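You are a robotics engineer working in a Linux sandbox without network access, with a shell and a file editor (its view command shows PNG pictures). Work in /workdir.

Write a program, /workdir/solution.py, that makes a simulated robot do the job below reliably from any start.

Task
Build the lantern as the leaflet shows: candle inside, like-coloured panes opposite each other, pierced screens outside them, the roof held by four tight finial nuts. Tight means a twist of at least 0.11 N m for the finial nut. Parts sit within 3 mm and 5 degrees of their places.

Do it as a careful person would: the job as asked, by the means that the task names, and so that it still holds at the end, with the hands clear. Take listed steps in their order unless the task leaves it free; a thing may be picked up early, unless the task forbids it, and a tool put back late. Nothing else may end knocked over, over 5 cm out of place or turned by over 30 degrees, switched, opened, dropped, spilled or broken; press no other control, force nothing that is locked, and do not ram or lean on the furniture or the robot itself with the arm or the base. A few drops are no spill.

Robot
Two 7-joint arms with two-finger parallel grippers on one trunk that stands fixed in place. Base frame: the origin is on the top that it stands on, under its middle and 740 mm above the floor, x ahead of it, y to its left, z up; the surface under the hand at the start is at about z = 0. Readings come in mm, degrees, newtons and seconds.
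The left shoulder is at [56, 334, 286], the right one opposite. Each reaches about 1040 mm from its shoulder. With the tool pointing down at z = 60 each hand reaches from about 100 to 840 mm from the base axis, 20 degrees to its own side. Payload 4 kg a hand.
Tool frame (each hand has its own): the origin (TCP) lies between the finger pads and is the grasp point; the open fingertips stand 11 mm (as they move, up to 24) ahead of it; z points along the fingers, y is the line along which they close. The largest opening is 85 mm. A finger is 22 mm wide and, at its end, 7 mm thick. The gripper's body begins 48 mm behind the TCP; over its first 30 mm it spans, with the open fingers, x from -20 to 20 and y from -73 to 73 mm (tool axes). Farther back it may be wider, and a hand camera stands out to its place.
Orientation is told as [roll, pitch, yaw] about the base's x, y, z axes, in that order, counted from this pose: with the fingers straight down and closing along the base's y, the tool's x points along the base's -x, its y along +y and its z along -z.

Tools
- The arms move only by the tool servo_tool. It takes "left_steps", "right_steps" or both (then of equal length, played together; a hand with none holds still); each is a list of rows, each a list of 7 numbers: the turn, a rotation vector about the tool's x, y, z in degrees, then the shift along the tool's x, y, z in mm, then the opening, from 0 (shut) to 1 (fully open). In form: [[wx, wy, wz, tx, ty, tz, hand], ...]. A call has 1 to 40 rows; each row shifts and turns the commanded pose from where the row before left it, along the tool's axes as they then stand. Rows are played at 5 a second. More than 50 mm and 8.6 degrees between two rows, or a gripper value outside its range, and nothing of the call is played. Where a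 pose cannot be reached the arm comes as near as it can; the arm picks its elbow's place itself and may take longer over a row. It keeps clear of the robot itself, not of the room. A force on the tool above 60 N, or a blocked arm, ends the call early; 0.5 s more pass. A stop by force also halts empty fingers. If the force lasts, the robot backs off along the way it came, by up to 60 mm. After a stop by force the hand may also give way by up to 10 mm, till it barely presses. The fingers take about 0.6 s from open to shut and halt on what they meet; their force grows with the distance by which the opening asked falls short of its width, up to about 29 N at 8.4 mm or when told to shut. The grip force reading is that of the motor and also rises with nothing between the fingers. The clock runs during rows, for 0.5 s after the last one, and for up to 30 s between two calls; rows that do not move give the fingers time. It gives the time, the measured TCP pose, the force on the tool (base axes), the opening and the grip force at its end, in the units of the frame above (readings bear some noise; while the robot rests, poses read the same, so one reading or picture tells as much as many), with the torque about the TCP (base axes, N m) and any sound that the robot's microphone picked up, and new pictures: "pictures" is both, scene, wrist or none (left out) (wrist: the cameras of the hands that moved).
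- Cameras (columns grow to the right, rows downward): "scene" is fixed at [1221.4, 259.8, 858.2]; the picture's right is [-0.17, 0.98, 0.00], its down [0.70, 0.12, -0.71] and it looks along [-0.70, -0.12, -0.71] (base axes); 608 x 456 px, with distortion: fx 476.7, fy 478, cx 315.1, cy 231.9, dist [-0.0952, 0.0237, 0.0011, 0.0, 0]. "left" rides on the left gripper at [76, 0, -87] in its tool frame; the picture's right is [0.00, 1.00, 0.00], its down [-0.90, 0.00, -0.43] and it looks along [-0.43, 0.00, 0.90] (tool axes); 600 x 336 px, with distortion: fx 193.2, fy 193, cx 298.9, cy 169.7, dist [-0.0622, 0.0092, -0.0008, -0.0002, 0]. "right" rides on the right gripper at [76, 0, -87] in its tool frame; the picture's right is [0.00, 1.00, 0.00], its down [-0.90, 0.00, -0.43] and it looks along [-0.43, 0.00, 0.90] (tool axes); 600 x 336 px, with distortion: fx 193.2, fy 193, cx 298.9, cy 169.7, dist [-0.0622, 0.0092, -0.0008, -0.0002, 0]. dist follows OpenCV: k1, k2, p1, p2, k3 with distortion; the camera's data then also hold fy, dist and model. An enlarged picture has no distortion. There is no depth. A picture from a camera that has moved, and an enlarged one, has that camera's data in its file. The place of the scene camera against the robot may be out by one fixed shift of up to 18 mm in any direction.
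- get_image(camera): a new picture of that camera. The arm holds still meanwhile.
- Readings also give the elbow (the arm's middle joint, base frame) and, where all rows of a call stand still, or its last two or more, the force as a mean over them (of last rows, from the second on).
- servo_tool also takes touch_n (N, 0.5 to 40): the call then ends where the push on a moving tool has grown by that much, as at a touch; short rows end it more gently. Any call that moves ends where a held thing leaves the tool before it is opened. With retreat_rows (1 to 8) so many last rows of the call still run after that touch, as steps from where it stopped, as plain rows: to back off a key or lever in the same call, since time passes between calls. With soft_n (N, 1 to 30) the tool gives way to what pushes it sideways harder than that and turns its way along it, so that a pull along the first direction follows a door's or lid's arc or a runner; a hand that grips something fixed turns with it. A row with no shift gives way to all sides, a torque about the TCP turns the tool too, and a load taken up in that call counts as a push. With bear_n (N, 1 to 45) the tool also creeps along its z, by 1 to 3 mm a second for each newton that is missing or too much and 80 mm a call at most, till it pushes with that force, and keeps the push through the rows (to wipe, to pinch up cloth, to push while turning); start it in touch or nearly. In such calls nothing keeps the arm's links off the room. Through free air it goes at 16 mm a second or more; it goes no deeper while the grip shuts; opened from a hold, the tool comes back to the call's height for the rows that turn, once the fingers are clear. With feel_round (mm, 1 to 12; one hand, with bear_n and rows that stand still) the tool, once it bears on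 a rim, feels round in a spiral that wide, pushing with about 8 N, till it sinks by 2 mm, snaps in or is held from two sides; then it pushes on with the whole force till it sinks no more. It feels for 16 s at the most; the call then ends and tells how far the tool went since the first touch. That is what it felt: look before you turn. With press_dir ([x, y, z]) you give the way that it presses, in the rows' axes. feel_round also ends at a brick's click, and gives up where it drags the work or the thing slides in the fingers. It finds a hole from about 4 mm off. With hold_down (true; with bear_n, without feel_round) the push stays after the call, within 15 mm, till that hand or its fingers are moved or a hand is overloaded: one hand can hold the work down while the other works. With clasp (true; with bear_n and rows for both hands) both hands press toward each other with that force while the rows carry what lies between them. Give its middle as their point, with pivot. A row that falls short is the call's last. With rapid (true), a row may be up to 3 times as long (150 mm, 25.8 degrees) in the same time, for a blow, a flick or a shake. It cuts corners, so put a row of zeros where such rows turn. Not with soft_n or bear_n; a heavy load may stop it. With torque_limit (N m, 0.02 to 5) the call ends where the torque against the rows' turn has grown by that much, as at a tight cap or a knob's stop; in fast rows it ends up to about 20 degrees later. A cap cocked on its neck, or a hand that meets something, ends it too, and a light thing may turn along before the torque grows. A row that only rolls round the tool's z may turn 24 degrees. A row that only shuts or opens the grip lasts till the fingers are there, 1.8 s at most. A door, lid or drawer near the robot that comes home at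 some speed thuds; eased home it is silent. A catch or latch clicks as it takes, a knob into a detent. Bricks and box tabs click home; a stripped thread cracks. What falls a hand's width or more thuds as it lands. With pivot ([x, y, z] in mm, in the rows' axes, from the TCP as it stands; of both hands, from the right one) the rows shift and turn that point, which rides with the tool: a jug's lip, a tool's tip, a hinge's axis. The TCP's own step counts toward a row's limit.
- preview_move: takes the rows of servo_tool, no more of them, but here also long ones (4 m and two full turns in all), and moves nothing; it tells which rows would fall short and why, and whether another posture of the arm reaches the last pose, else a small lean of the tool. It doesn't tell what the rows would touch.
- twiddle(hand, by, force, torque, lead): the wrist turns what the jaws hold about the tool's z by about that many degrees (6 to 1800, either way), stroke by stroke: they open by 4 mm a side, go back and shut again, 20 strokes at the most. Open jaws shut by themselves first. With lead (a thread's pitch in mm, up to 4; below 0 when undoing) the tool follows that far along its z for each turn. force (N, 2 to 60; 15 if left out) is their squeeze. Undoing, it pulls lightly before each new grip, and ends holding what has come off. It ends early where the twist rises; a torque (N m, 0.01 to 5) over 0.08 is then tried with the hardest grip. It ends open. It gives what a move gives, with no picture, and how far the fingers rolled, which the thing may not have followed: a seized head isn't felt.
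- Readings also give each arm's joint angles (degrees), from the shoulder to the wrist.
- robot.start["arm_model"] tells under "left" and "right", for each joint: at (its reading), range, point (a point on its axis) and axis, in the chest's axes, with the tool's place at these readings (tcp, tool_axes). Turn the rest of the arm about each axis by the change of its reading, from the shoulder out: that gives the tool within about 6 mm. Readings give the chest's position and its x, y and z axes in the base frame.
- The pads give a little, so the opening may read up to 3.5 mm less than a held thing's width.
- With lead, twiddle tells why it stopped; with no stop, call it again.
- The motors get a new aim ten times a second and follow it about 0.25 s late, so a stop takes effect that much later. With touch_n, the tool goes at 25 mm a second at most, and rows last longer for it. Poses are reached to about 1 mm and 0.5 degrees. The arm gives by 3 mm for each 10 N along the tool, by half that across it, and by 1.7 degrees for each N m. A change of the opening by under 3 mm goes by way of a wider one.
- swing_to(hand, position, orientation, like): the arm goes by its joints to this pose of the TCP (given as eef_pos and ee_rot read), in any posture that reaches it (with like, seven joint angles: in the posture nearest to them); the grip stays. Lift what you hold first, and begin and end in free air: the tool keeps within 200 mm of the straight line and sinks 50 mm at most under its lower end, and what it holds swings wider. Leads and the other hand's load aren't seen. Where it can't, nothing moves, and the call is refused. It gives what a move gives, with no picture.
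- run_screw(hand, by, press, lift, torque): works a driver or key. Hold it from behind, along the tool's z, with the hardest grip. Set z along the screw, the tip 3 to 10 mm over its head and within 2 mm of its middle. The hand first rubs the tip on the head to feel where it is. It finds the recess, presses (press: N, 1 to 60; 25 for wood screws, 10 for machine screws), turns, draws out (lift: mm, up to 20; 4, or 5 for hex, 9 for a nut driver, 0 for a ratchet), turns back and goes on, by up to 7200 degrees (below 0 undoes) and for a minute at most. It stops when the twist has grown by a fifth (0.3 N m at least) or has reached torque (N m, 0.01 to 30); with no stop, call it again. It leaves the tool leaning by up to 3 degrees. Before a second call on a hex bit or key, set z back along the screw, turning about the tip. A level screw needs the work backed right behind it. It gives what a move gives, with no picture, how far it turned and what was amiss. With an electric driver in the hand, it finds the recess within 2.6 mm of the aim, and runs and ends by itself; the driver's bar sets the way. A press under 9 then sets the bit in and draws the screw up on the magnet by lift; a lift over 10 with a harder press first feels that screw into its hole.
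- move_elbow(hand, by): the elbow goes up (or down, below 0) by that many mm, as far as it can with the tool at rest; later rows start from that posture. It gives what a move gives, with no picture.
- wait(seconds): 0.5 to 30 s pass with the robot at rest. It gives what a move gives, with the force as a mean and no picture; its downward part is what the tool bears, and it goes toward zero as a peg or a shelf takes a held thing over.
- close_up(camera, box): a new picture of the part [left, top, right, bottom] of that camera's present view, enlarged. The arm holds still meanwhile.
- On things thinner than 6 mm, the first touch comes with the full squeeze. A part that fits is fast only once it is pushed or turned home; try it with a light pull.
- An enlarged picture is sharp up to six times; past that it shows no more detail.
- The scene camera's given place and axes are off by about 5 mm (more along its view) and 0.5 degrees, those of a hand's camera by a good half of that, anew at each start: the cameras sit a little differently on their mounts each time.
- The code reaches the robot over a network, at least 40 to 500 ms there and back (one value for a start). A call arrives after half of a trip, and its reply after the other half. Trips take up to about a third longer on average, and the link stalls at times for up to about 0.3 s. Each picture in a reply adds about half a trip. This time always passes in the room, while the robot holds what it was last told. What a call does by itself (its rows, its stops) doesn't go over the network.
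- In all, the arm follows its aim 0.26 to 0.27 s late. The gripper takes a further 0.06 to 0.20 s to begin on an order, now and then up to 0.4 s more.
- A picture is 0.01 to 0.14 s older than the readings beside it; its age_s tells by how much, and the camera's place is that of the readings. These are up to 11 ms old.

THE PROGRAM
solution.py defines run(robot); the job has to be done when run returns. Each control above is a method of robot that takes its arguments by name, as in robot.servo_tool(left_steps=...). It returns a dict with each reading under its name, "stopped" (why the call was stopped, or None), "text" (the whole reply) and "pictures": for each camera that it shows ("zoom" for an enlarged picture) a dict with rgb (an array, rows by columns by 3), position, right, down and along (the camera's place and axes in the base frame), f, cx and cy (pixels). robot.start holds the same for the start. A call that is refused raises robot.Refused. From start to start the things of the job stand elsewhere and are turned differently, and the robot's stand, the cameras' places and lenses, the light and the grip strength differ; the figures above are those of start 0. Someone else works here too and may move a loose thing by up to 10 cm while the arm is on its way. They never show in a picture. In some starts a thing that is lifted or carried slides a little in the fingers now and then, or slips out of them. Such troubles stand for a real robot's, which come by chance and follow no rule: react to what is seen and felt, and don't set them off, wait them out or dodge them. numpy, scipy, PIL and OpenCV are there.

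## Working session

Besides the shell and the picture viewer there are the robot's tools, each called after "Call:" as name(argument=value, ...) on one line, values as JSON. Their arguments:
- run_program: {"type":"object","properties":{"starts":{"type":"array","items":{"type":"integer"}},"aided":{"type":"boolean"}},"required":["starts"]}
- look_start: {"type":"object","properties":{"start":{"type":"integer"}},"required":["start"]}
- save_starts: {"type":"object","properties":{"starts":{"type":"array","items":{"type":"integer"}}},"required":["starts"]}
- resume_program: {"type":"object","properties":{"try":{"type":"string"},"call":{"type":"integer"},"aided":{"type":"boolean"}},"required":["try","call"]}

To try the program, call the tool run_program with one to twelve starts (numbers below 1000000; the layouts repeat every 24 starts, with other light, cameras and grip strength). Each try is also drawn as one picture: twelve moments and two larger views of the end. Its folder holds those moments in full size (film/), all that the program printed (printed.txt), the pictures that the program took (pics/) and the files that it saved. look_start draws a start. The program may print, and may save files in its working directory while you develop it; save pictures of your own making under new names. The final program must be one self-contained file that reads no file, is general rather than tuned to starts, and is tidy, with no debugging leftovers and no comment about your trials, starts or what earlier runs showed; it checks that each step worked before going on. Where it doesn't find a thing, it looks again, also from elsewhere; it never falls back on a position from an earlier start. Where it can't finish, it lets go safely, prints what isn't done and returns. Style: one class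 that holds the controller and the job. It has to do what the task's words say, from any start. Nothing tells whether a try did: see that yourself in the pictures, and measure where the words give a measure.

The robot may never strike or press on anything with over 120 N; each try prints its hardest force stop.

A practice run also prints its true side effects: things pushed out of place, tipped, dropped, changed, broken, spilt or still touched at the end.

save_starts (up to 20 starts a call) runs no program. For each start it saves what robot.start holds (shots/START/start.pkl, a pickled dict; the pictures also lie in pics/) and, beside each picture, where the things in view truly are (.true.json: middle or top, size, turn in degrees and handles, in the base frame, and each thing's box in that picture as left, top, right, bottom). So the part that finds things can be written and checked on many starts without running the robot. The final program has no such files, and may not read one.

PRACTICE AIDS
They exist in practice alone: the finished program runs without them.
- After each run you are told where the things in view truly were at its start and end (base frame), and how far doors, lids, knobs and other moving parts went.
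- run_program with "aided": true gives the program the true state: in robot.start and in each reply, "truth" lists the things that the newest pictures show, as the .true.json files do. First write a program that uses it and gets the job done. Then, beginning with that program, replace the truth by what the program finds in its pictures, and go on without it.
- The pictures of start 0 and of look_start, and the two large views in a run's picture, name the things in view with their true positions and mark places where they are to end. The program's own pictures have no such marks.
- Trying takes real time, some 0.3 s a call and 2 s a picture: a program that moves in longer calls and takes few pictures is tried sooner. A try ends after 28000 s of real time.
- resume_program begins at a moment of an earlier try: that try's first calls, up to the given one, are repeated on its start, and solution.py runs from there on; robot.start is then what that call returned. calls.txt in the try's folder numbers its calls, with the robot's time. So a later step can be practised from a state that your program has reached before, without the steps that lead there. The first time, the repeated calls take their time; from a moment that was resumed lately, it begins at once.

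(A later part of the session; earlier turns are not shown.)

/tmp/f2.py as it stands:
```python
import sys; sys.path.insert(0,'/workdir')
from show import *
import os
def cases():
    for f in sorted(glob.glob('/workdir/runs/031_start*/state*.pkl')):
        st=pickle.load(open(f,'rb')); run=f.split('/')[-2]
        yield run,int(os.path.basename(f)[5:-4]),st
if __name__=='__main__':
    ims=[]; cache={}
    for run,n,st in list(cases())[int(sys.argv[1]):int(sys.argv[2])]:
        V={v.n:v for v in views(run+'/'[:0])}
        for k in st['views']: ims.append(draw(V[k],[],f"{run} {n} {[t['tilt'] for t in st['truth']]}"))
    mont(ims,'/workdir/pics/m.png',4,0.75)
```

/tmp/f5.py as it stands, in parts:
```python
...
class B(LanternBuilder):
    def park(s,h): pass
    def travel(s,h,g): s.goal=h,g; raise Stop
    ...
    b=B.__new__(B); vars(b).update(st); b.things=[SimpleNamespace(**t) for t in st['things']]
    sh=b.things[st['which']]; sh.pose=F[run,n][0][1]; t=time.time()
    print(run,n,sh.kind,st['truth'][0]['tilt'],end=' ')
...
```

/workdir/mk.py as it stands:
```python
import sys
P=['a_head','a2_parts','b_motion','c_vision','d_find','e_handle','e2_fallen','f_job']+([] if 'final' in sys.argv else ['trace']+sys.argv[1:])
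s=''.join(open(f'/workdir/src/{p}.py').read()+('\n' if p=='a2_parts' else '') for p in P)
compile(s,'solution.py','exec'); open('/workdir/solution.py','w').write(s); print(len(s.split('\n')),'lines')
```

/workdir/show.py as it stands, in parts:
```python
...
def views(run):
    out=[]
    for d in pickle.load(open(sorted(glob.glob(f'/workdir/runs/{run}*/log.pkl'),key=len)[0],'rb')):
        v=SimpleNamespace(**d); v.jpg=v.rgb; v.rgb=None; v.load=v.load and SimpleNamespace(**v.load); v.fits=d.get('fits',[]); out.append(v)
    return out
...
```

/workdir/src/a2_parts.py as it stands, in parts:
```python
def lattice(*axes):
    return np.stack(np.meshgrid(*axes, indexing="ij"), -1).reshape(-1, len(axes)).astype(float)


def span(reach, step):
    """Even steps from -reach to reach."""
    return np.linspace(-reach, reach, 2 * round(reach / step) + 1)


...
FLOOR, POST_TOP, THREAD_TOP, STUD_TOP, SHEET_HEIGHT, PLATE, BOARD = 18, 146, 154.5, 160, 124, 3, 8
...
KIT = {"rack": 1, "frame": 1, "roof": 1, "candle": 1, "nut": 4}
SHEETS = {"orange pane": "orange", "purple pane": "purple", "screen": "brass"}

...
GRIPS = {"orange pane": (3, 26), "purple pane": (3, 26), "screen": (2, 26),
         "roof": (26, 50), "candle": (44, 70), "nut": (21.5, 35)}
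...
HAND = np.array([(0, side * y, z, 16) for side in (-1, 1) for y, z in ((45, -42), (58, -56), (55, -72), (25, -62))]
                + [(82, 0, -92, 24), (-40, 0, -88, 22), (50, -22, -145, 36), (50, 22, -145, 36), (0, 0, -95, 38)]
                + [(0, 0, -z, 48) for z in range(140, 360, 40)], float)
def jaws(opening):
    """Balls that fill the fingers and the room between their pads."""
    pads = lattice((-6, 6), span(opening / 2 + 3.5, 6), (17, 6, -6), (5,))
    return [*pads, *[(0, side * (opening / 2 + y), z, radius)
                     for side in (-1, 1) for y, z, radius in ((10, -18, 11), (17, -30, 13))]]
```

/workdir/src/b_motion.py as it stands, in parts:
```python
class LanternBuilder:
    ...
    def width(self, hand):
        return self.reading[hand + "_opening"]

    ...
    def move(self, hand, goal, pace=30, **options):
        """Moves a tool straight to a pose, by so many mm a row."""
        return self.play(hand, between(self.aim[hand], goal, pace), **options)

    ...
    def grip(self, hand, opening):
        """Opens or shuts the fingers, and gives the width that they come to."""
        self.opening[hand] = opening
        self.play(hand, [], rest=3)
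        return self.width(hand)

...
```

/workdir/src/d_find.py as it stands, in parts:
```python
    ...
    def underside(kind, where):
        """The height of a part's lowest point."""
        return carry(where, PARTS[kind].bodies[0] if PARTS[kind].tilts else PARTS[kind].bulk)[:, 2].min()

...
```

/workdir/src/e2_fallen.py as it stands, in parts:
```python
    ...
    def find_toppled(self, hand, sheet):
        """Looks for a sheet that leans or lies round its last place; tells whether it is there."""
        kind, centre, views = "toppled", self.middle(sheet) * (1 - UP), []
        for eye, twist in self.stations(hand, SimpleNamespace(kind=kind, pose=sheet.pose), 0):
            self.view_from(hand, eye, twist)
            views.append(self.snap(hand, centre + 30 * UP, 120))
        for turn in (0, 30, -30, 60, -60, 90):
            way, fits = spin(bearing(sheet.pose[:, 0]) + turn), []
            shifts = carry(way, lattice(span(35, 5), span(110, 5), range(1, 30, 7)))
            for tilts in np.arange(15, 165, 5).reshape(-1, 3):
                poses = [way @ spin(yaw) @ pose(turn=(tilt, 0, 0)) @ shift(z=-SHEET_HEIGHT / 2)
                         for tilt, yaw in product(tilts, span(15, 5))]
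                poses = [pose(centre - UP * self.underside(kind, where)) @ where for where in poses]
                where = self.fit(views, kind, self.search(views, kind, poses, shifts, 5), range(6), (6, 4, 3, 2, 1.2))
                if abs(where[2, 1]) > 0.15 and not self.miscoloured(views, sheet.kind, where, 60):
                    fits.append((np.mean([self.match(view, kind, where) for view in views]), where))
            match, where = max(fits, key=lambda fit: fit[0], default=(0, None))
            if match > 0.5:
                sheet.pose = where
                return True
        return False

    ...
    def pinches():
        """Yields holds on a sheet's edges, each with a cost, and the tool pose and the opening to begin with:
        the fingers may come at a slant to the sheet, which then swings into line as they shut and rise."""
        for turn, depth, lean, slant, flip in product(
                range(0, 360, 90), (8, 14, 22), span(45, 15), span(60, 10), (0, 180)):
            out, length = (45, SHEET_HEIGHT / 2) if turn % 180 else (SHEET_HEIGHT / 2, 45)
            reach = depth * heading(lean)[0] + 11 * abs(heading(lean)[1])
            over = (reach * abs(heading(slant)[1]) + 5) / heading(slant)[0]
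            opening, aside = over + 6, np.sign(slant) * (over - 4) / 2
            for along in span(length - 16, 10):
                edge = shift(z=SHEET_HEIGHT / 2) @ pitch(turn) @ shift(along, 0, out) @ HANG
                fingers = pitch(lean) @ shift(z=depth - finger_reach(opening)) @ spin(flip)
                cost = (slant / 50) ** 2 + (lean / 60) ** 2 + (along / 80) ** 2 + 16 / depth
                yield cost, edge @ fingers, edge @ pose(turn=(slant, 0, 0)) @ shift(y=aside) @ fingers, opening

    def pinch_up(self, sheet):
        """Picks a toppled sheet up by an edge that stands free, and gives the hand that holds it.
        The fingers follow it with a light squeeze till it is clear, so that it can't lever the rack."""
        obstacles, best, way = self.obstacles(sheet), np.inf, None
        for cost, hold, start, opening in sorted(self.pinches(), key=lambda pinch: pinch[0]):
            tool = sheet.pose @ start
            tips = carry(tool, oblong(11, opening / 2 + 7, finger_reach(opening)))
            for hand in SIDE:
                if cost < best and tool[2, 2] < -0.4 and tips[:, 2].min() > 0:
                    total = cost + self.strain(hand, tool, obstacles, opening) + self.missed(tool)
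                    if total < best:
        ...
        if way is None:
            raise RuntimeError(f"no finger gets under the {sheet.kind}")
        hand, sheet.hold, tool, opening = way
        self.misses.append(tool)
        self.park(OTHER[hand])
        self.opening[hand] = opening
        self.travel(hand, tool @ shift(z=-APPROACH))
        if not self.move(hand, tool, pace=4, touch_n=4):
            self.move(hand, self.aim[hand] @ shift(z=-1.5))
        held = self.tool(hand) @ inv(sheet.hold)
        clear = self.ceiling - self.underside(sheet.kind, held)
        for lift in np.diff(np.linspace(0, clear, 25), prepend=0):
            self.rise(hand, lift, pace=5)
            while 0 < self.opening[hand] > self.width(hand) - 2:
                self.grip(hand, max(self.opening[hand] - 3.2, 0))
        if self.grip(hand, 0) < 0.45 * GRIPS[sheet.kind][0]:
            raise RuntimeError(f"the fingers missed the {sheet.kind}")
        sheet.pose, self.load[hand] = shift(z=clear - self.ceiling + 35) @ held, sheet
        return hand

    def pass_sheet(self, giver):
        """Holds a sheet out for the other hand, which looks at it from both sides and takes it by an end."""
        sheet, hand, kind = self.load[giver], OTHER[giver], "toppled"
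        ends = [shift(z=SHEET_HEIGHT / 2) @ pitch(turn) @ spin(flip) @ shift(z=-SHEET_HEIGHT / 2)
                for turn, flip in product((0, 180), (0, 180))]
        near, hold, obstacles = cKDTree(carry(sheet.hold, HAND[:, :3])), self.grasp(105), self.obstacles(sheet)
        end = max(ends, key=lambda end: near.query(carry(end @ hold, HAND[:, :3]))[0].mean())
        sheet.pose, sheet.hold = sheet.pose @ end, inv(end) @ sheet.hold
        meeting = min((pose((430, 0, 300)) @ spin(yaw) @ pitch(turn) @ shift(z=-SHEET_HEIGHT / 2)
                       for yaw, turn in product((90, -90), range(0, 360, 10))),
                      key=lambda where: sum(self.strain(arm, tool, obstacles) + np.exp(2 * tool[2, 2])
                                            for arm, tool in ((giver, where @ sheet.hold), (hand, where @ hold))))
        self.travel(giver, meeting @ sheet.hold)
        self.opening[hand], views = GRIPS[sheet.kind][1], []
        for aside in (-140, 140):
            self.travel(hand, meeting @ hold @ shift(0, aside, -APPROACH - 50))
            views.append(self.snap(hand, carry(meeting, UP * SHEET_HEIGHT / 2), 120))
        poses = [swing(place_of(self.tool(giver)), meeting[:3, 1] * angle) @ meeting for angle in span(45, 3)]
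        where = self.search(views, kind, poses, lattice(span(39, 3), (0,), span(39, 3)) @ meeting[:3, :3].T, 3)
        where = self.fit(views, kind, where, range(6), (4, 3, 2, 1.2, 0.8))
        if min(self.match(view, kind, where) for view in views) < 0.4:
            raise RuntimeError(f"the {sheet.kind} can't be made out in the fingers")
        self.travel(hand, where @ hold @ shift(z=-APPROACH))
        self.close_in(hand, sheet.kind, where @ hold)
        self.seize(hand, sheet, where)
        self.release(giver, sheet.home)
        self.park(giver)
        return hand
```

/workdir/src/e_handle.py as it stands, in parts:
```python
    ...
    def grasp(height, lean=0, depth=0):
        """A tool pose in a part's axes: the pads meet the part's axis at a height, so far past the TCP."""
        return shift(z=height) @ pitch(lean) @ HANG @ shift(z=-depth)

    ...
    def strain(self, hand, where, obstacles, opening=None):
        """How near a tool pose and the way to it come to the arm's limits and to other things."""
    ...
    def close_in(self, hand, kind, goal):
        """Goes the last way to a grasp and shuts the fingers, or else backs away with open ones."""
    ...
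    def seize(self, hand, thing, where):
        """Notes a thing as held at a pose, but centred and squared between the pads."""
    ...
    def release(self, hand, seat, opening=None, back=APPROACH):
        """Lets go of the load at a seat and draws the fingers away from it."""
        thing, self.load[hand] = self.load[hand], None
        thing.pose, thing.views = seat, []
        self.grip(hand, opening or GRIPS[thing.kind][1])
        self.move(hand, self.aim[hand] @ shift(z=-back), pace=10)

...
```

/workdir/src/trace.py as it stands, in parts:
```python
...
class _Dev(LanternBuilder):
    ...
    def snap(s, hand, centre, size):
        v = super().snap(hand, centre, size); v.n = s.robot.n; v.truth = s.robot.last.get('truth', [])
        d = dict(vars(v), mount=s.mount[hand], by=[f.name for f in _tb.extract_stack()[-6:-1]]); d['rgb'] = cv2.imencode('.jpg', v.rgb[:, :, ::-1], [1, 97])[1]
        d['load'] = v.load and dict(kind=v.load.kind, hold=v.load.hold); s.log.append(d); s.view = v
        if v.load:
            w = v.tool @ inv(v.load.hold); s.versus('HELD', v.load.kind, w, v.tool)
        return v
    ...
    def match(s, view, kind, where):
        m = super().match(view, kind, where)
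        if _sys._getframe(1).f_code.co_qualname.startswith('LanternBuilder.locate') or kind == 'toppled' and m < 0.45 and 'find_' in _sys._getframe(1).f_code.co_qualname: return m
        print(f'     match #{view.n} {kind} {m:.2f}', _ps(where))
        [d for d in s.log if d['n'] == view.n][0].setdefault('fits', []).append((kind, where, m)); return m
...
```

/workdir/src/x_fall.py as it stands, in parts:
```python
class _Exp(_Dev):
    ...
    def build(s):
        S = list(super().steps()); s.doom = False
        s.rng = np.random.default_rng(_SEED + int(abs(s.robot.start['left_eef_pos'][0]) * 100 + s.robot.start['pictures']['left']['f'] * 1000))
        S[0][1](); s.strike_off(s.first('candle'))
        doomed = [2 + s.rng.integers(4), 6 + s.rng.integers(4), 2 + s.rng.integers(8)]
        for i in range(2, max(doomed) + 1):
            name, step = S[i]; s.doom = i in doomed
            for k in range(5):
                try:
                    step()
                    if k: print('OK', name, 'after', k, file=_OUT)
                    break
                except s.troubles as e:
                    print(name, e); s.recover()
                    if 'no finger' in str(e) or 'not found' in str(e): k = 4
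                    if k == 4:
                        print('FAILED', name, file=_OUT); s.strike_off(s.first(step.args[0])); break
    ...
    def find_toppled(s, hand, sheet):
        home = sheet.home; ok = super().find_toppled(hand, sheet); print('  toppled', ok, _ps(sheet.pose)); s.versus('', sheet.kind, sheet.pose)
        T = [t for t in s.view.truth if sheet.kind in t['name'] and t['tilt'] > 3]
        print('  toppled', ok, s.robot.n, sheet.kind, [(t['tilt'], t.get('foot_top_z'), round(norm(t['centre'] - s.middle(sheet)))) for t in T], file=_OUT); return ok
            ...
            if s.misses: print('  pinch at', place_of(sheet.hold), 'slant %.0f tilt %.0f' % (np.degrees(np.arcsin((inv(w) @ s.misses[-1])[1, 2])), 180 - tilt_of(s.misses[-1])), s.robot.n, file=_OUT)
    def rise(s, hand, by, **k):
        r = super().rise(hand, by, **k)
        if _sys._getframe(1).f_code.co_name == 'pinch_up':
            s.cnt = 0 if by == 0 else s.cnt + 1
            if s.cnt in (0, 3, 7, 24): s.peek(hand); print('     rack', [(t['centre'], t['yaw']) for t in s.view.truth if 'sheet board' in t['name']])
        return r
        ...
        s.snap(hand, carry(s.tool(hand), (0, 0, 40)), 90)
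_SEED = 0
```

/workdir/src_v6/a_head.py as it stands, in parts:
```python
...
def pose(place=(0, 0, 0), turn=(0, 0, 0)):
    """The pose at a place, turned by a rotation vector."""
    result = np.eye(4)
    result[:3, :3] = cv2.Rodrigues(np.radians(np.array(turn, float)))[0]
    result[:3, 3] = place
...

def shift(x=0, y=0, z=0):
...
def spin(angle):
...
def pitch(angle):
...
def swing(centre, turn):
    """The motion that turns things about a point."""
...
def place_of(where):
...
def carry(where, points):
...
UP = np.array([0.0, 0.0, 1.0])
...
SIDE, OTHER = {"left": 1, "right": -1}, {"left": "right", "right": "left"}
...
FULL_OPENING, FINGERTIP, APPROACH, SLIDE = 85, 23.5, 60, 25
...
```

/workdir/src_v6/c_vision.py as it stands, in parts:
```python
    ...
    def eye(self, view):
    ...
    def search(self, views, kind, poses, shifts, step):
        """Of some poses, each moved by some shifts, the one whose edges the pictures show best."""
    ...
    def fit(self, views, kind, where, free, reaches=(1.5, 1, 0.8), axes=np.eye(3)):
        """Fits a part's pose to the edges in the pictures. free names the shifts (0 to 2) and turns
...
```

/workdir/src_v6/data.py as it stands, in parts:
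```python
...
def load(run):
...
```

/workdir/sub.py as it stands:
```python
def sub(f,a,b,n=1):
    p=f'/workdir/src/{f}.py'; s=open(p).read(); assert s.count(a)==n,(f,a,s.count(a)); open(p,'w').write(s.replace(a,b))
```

View /workdir/pics/m.png

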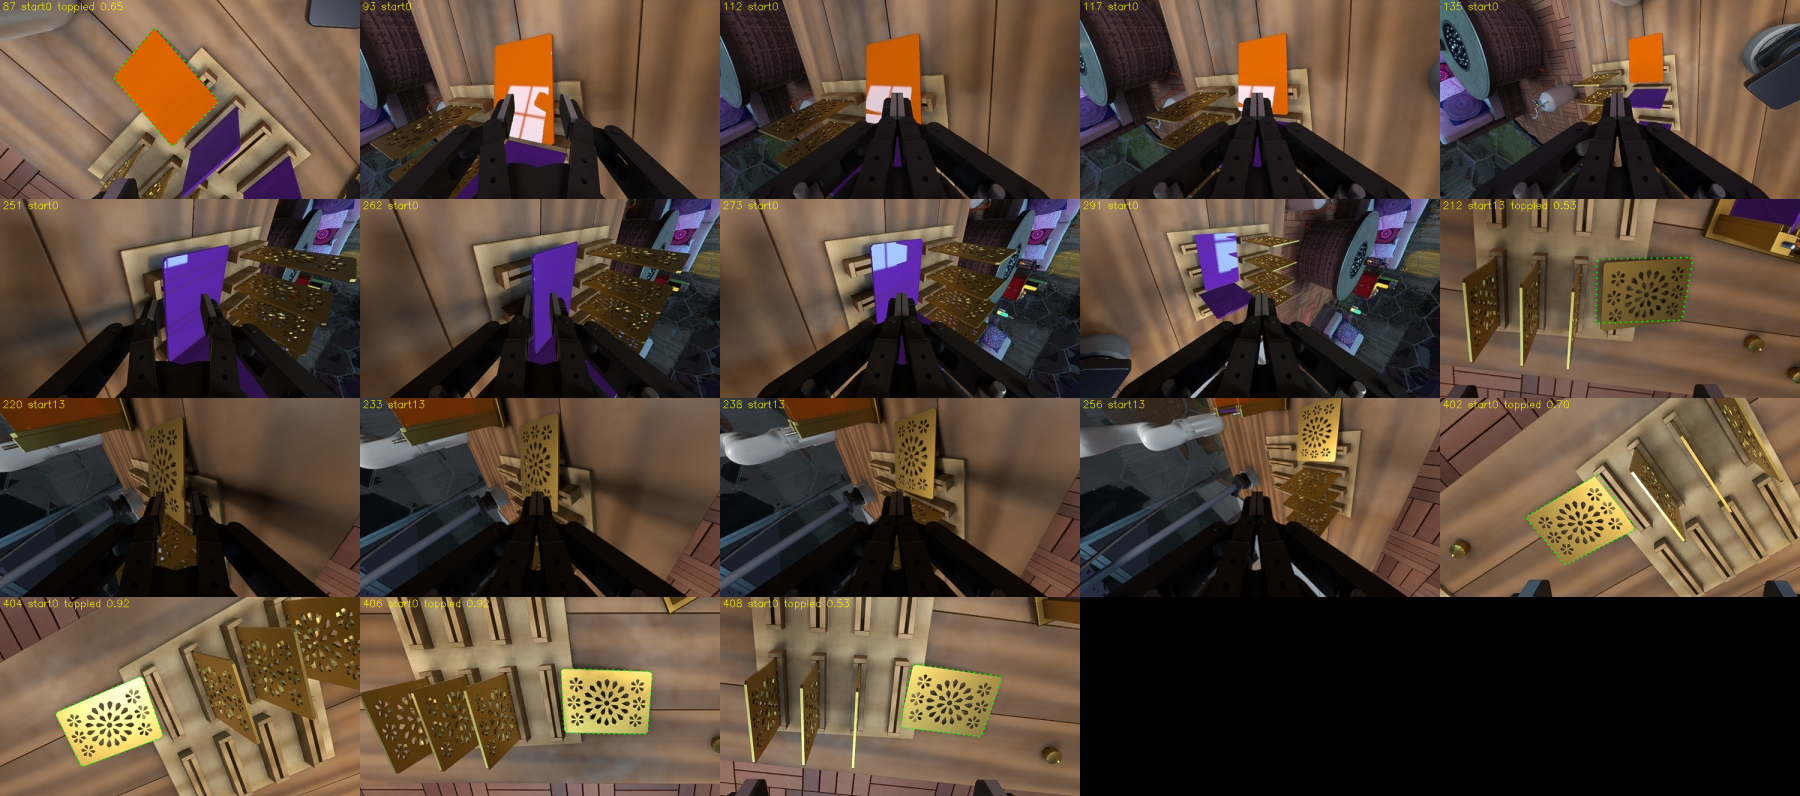

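```bash
cd /workdir && python3 - <<'EOF'
from sub import sub
sub('a2_parts','''    """Balls that fill the fingers and the room between their pads."""
    pads = lattice((-6, 6), span(opening / 2 + 3.5, 6), (17, 6, -6), (5,))
    return [*pads, *[(0, side * (opening / 2 + y), z, radius)
                     for side in (-1, 1) for y, z, radius in ((10, -18, 11), (17, -30, 13))]]
''','''    """Balls that fill the fingers and the room between them."""
    return np.concatenate([lattice((-6, 6), span(opening / 2 + 3.5, 6), (17, 6, -6), (5,)),
                           *[lattice((0,), span(opening / 2 + out, radius), (z,), (radius,))
                             for out, z, radius in ((10, -18, 11), (17, -30, 13), (17, -46, 16))]])
''')
sub('a2_parts','''SHEETS = {"orange''','''UPSET = shift(z=SHEET_HEIGHT) @ pitch(180)
SHEETS = {"orange''')
sub('e2_fallen','''                sheet.pose = where
                return True
''','''                foot, top = carry(inv(sheet.home), carry(where, (0 * UP, SHEET_HEIGHT * UP)))
                sheet.pose = where if abs(top[1]) + 1.8 * top[2] > abs(foot[1]) + 1.8 * foot[2] else where @ UPSET
                return True
''')
sub('e2_fallen','''        """Looks for a sheet that leans or lies round its last place; tells whether it is there."""''','''        """Looks for a sheet that leans or lies round its last place; tells whether it is there.
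        Its top is the end that lies higher and farther from its slot."""''')
sub('e2_fallen','(8, 14, 22), span(45, 15), span(60, 10)','(4, 8, 14, 22), span(45, 15), span(70, 10)')
sub('e2_fallen','''                cost = (slant / 50) ** 2 + (lean / 60) ** 2 + (along / 80) ** 2 + 16 / depth
''','''                cost = (slant / 50) ** 2 + (lean / 60) ** 2 + (along / 80) ** 2 + 16 / depth + edge[2, 3] / 300
''')
sub('e2_fallen','''            for along in span(length - 16, 10):''','''            for along in span(length - 16, 10) if opening < 65 else ():''')
sub('e2_fallen','''        The fingers follow it with a light squeeze till it is clear, so that it can't lever the rack."""''','''        One that leans is squeezed only lightly till it is clear, so that it can't lever the rack."""''')
sub('e2_fallen','''            self.move(hand, self.aim[hand] @ shift(z=-1.5))
        held = self.tool(hand) @ inv(sheet.hold)
        clear = self.ceiling - self.underside(sheet.kind, held)
        for lift in np.diff(np.linspace(0, clear, 25), prepend=0):
            self.rise(hand, lift, pace=5)
            while 0 < self.opening[hand] > self.width(hand) - 2:
                self.grip(hand, max(self.opening[hand] - 3.2, 0))
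        if self.grip(hand, 0) < 0.45 * GRIPS[sheet.kind][0]:
            raise RuntimeError(f"the fingers missed the {sheet.kind}")
        sheet.pose, self.load[hand] = shift(z=clear - self.ceiling + 35) @ held, sheet
        return hand
''','''            self.move(hand, self.aim[hand] @ shift(z=-0.5))
        if norm(place_of(self.tool(hand) - tool)) > 10:
            self.move(hand, tool @ shift(z=-APPROACH), pace=10)
            raise RuntimeError(f"the fingers don't get round the {sheet.kind}")
        self.grip(hand, 0 if abs(sheet.pose[2, 1]) > 0.87 else opening - 8)
        held = tool @ inv(sheet.hold)
        low = self.underside(sheet.kind, held)
        for lift in np.arange(8, 150 - low, 8):
            while 0 < self.opening[hand] > self.width(hand) - 3:
                self.grip(hand, max(self.opening[hand] - 3.2, 0))
            self.move(hand, shift(z=lift) @ tool, pace=4)
        if self.grip(hand, 0) < 0.45 * GRIPS[sheet.kind][0]:
            raise RuntimeError(f"the fingers missed the {sheet.kind}")
        sheet.pose, self.load[hand] = shift(z=35 - low) @ held, sheet
        return hand
''')
s=open('/workdir/src/e2_fallen.py').read()
a=s.index('    def pass_sheet')
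s=s[:a]+'''    def pass_sheet(self, giver):
        """Holds a sheet out for the other hand, which looks at it from both sides and takes
        it by its top. If there is no room for that, it takes it by its foot and passes it back."""
        sheet, hand, kind = self.load[giver], OTHER[giver], "toppled"
        balls, obstacles = np.concatenate([HAND, jaws(10)]), self.obstacles(sheet)

        def room(hold):
            gaps = norm(carry(hold, balls[:, None, :3]) - carry(sheet.hold, balls[:, :3]), axis=-1)
            gaps -= balls[:, None, 3] + balls[:, 3]
            return min(gaps.min(), 15) + (hold[2, 3] > 60) + gaps.mean() / 1000

        end = max((end @ spin(flip) for end in (np.eye(4), UPSET) for flip in (0, 180)),
                  key=lambda end: room(end @ self.grasp(105)))
        hold = end @ self.grasp(105)
        meeting = min((pose((430, 0, 300)) @ spin(yaw) @ pitch(turn) @ shift(z=-SHEET_HEIGHT / 2)
                       for yaw, turn in product((90, -90), range(0, 360, 10))),
                      key=lambda where: sum(self.strain(arm, tool, obstacles) + np.exp(2 * tool[2, 2])
                                            for arm, tool in ((giver, where @ sheet.hold), (hand, where @ hold))))
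        self.travel(giver, meeting @ sheet.hold)
        self.opening[hand], views = GRIPS[sheet.kind][1], []
        for aside in (-140, 140):
            self.travel(hand, meeting @ hold @ shift(0, aside, -APPROACH - 50))
            views.append(self.snap(hand, carry(meeting, UP * SHEET_HEIGHT / 2), 120))
        poses = [swing(place_of(self.tool(giver)), meeting[:3, 1] * angle) @ meeting for angle in span(45, 3)]
        where = self.search(views, kind, poses, lattice(span(39, 3), (0,), span(39, 3)) @ meeting[:3, :3].T, 3)
        where = self.fit(views, kind, where, range(6), (4, 3, 2, 1.2, 0.8))
        if min(self.match(view, kind, where) for view in views) < 0.4:
            raise RuntimeError(f"the {sheet.kind} can't be made out in the fingers")
        self.travel(hand, where @ hold @ shift(z=-APPROACH))
        self.close_in(hand, sheet.kind, where @ hold)
        self.seize(hand, sheet, where)
        self.release(giver, sheet.home @ inv(end))
        self.park(giver)
        return hand if hold[2, 3] > 60 else self.pass_sheet(hand)
'''
open('/workdir/src/e2_fallen.py','w').write(s)
sub('x_fall','''    def rise(s, hand, by, **k):
        r = super().rise(hand, by, **k)
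        if _sys._getframe(1).f_code.co_name == 'pinch_up':
            s.cnt = 0 if by == 0 else s.cnt + 1
            if s.cnt in (0, 3, 7, 24):''','''    def move(s, hand, goal, pace=30, **k):
        r = super().move(hand, goal, pace, **k)
        if _sys._getframe(1).f_code.co_name == 'pinch_up' and pace == 4:
            s.cnt = 0 if k else s.cnt + 1
            if s.cnt in (0, 1, 6, 14):''')
sub('x_fall',"t['tilt'] > 3]","2 < t['tilt'] < 178]")
sub('x_fall',"if k: print('OK', name, 'after', k, file=_OUT)","if k: print('OK', name, 'after', k, 'upside down', sum(t['tilt'] > 170 for t in s.view.truth), file=_OUT)")
sub('x_fall',"_SEED = 0","_SEED = 1")
EOF
python3 mk.py x_fall; sed -i 's/^def cases():/def cases():/' /tmp/f2.py; sed -i "s/sh=b.things\[st\['which'\]\]; sh.pose/sh=b.things[st['which']]; sh.home=sh.pose; sh.pose/" /tmp/f5.py
export OMP_NUM_THREADS=1; (timeout 560 python3 /tmp/f5.py 0 11 > /tmp/a.txt 2>&1 &  timeout 560 python3 /tmp/f5.py 11 22 > /tmp/b.txt 2>&1; wait); cat /tmp/a.txt /tmp/b.txt
```

```text
1458 lines
031_start0 117 screen 31 10s right op11 at [46.  0. 44.] dir [-0.87  0.   -0.5 ] slant0 tilt65 strain0.01 | meet tilt 30 30 strain 0.30 0.36 tw -112 118
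031_start0 79 orange pane 94 11s right op39 at [-61.   0.  30.] dir [0.97 0.   0.26] slant-65 tilt21 strain1.05 | meet tilt 35 70 strain 0.03 0.57 tw 72 -134
031_start1 154 screen 90 19s right op24 at [53.  0. 44.] dir [-1.  0. -0.] slant-40 tilt49 strain0.45 | meet tilt 40 50 strain 0.17 0.07 tw -99 83
031_start1 97 purple pane 35 9s left op11 at [ 0.  0. -1.] dir [-0.  0.  1.] slant-0 tilt35 strain0.00 | meet tilt 80 100 strain 0.78 1.00 tw -148 -9
031_start10 116 purple pane 90 27s right op26 at [-53.   0.  64.] dir [ 0.97  0.   -0.26] slant-38 tilt52 strain1.11 | meet tilt 35 40 strain 0.26 0.05 tw -108 -78
031_start10 154 screen 107 16s right op33 at [52.  0. 64.] dir [-0.97  0.   -0.26] slant-48 tilt39 strain0.38 | meet tilt 35 40 strain 0.26 0.20 tw -108 102
031_start12 59 orange pane 50 21s right op43 at [-44.   0.  89.] dir [ 0.87  0.   -0.5 ] slant-42 tilt33 strain0.40 | meet tilt 50 110 strain 0.16 inf tw 97 71
031_start12 78 screen 68 17s right op26 at [53.  0. 64.] dir [-0.97  0.   -0.26] slant-38 tilt47 strain0.99 | meet tilt 35 40 strain 0.26 0.20 tw -108 102
031_start13 118 screen 51 9s right op20 at [46.  0. 81.] dir [-0.97  0.   -0.26] slant-19 tilt65 strain0.04 | meet tilt 45 120 strain 0.10 inf tw 88 -116
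031_start13 60 orange pane 27 24s right op25 at [-45.   0.  71.] dir [0.71 0.   0.71] slant-21 tilt38 strain0.29 | meet tilt 55 80 strain 0.19 0.80 tw 101 -149
031_start16 136 screen 28 6s right op15 at [46.  0. 44.] dir [-0.87  0.   -0.5 ] slant-9 tilt59 strain0.00 | meet tilt 30 30 strain 0.30 0.36 tw -112 118
031_start16 98 purple pane 86 13s right op23 at [60.  0. 34.] dir [-1.  0. -0.] slant-50 tilt43 strain0.24 | meet tilt 40 50 strain 0.16 0.07 tw -97 83
031_start18 135 screen 51 10s right op20 at [46.  0. 81.] dir [-0.97  0.   -0.26] slant-19 tilt64 strain0.03 | meet tilt 45 120 strain 0.10 inf tw 89 -116
031_start18 78 orange pane 27 40s left op11 at [ 19.   0. -15.] dir [-0.  0.  1.] slant-0 tilt27 strain0.83 | meet tilt 90 90 strain 1.40 0.14 tw -156 -19
031_start20 136 screen 51 9s right op20 at [46.  0. 81.] dir [-0.97  0.   -0.26] slant-19 tilt65 strain0.06 | meet tilt 45 120 strain 0.10 inf tw 88 -116
031_start3 135 screen 32 9s right op20 at [46.  0. 53.] dir [-0.97  0.   -0.26] slant-19 tilt66 strain0.00 | meet tilt 35 40 strain 0.25 0.20 tw -107 102
031_start3 97 purple pane 94 no finger gets under the purple pane
031_start4 98 purple pane 90 32s right op40 at [-52.   0.  53.] dir [1. 0. 0.] slant-60 tilt30 strain1.01 | meet tilt 40 50 strain 0.19 0.16 tw -100 -97
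031_start7 116 purple pane 110 13s right op20 at [ 0.  0. -9.] dir [-0.  0.  1.] slant-30 tilt40 strain0.18 | meet tilt 100 80 strain 0.96 0.00 tw -10 31
031_start7 173 screen 51 11s right op20 at [46.  0. 81.] dir [-0.97  0.   -0.26] slant-19 tilt64 strain0.03 | meet tilt 45 120 strain 0.10 inf tw 88 -116
```

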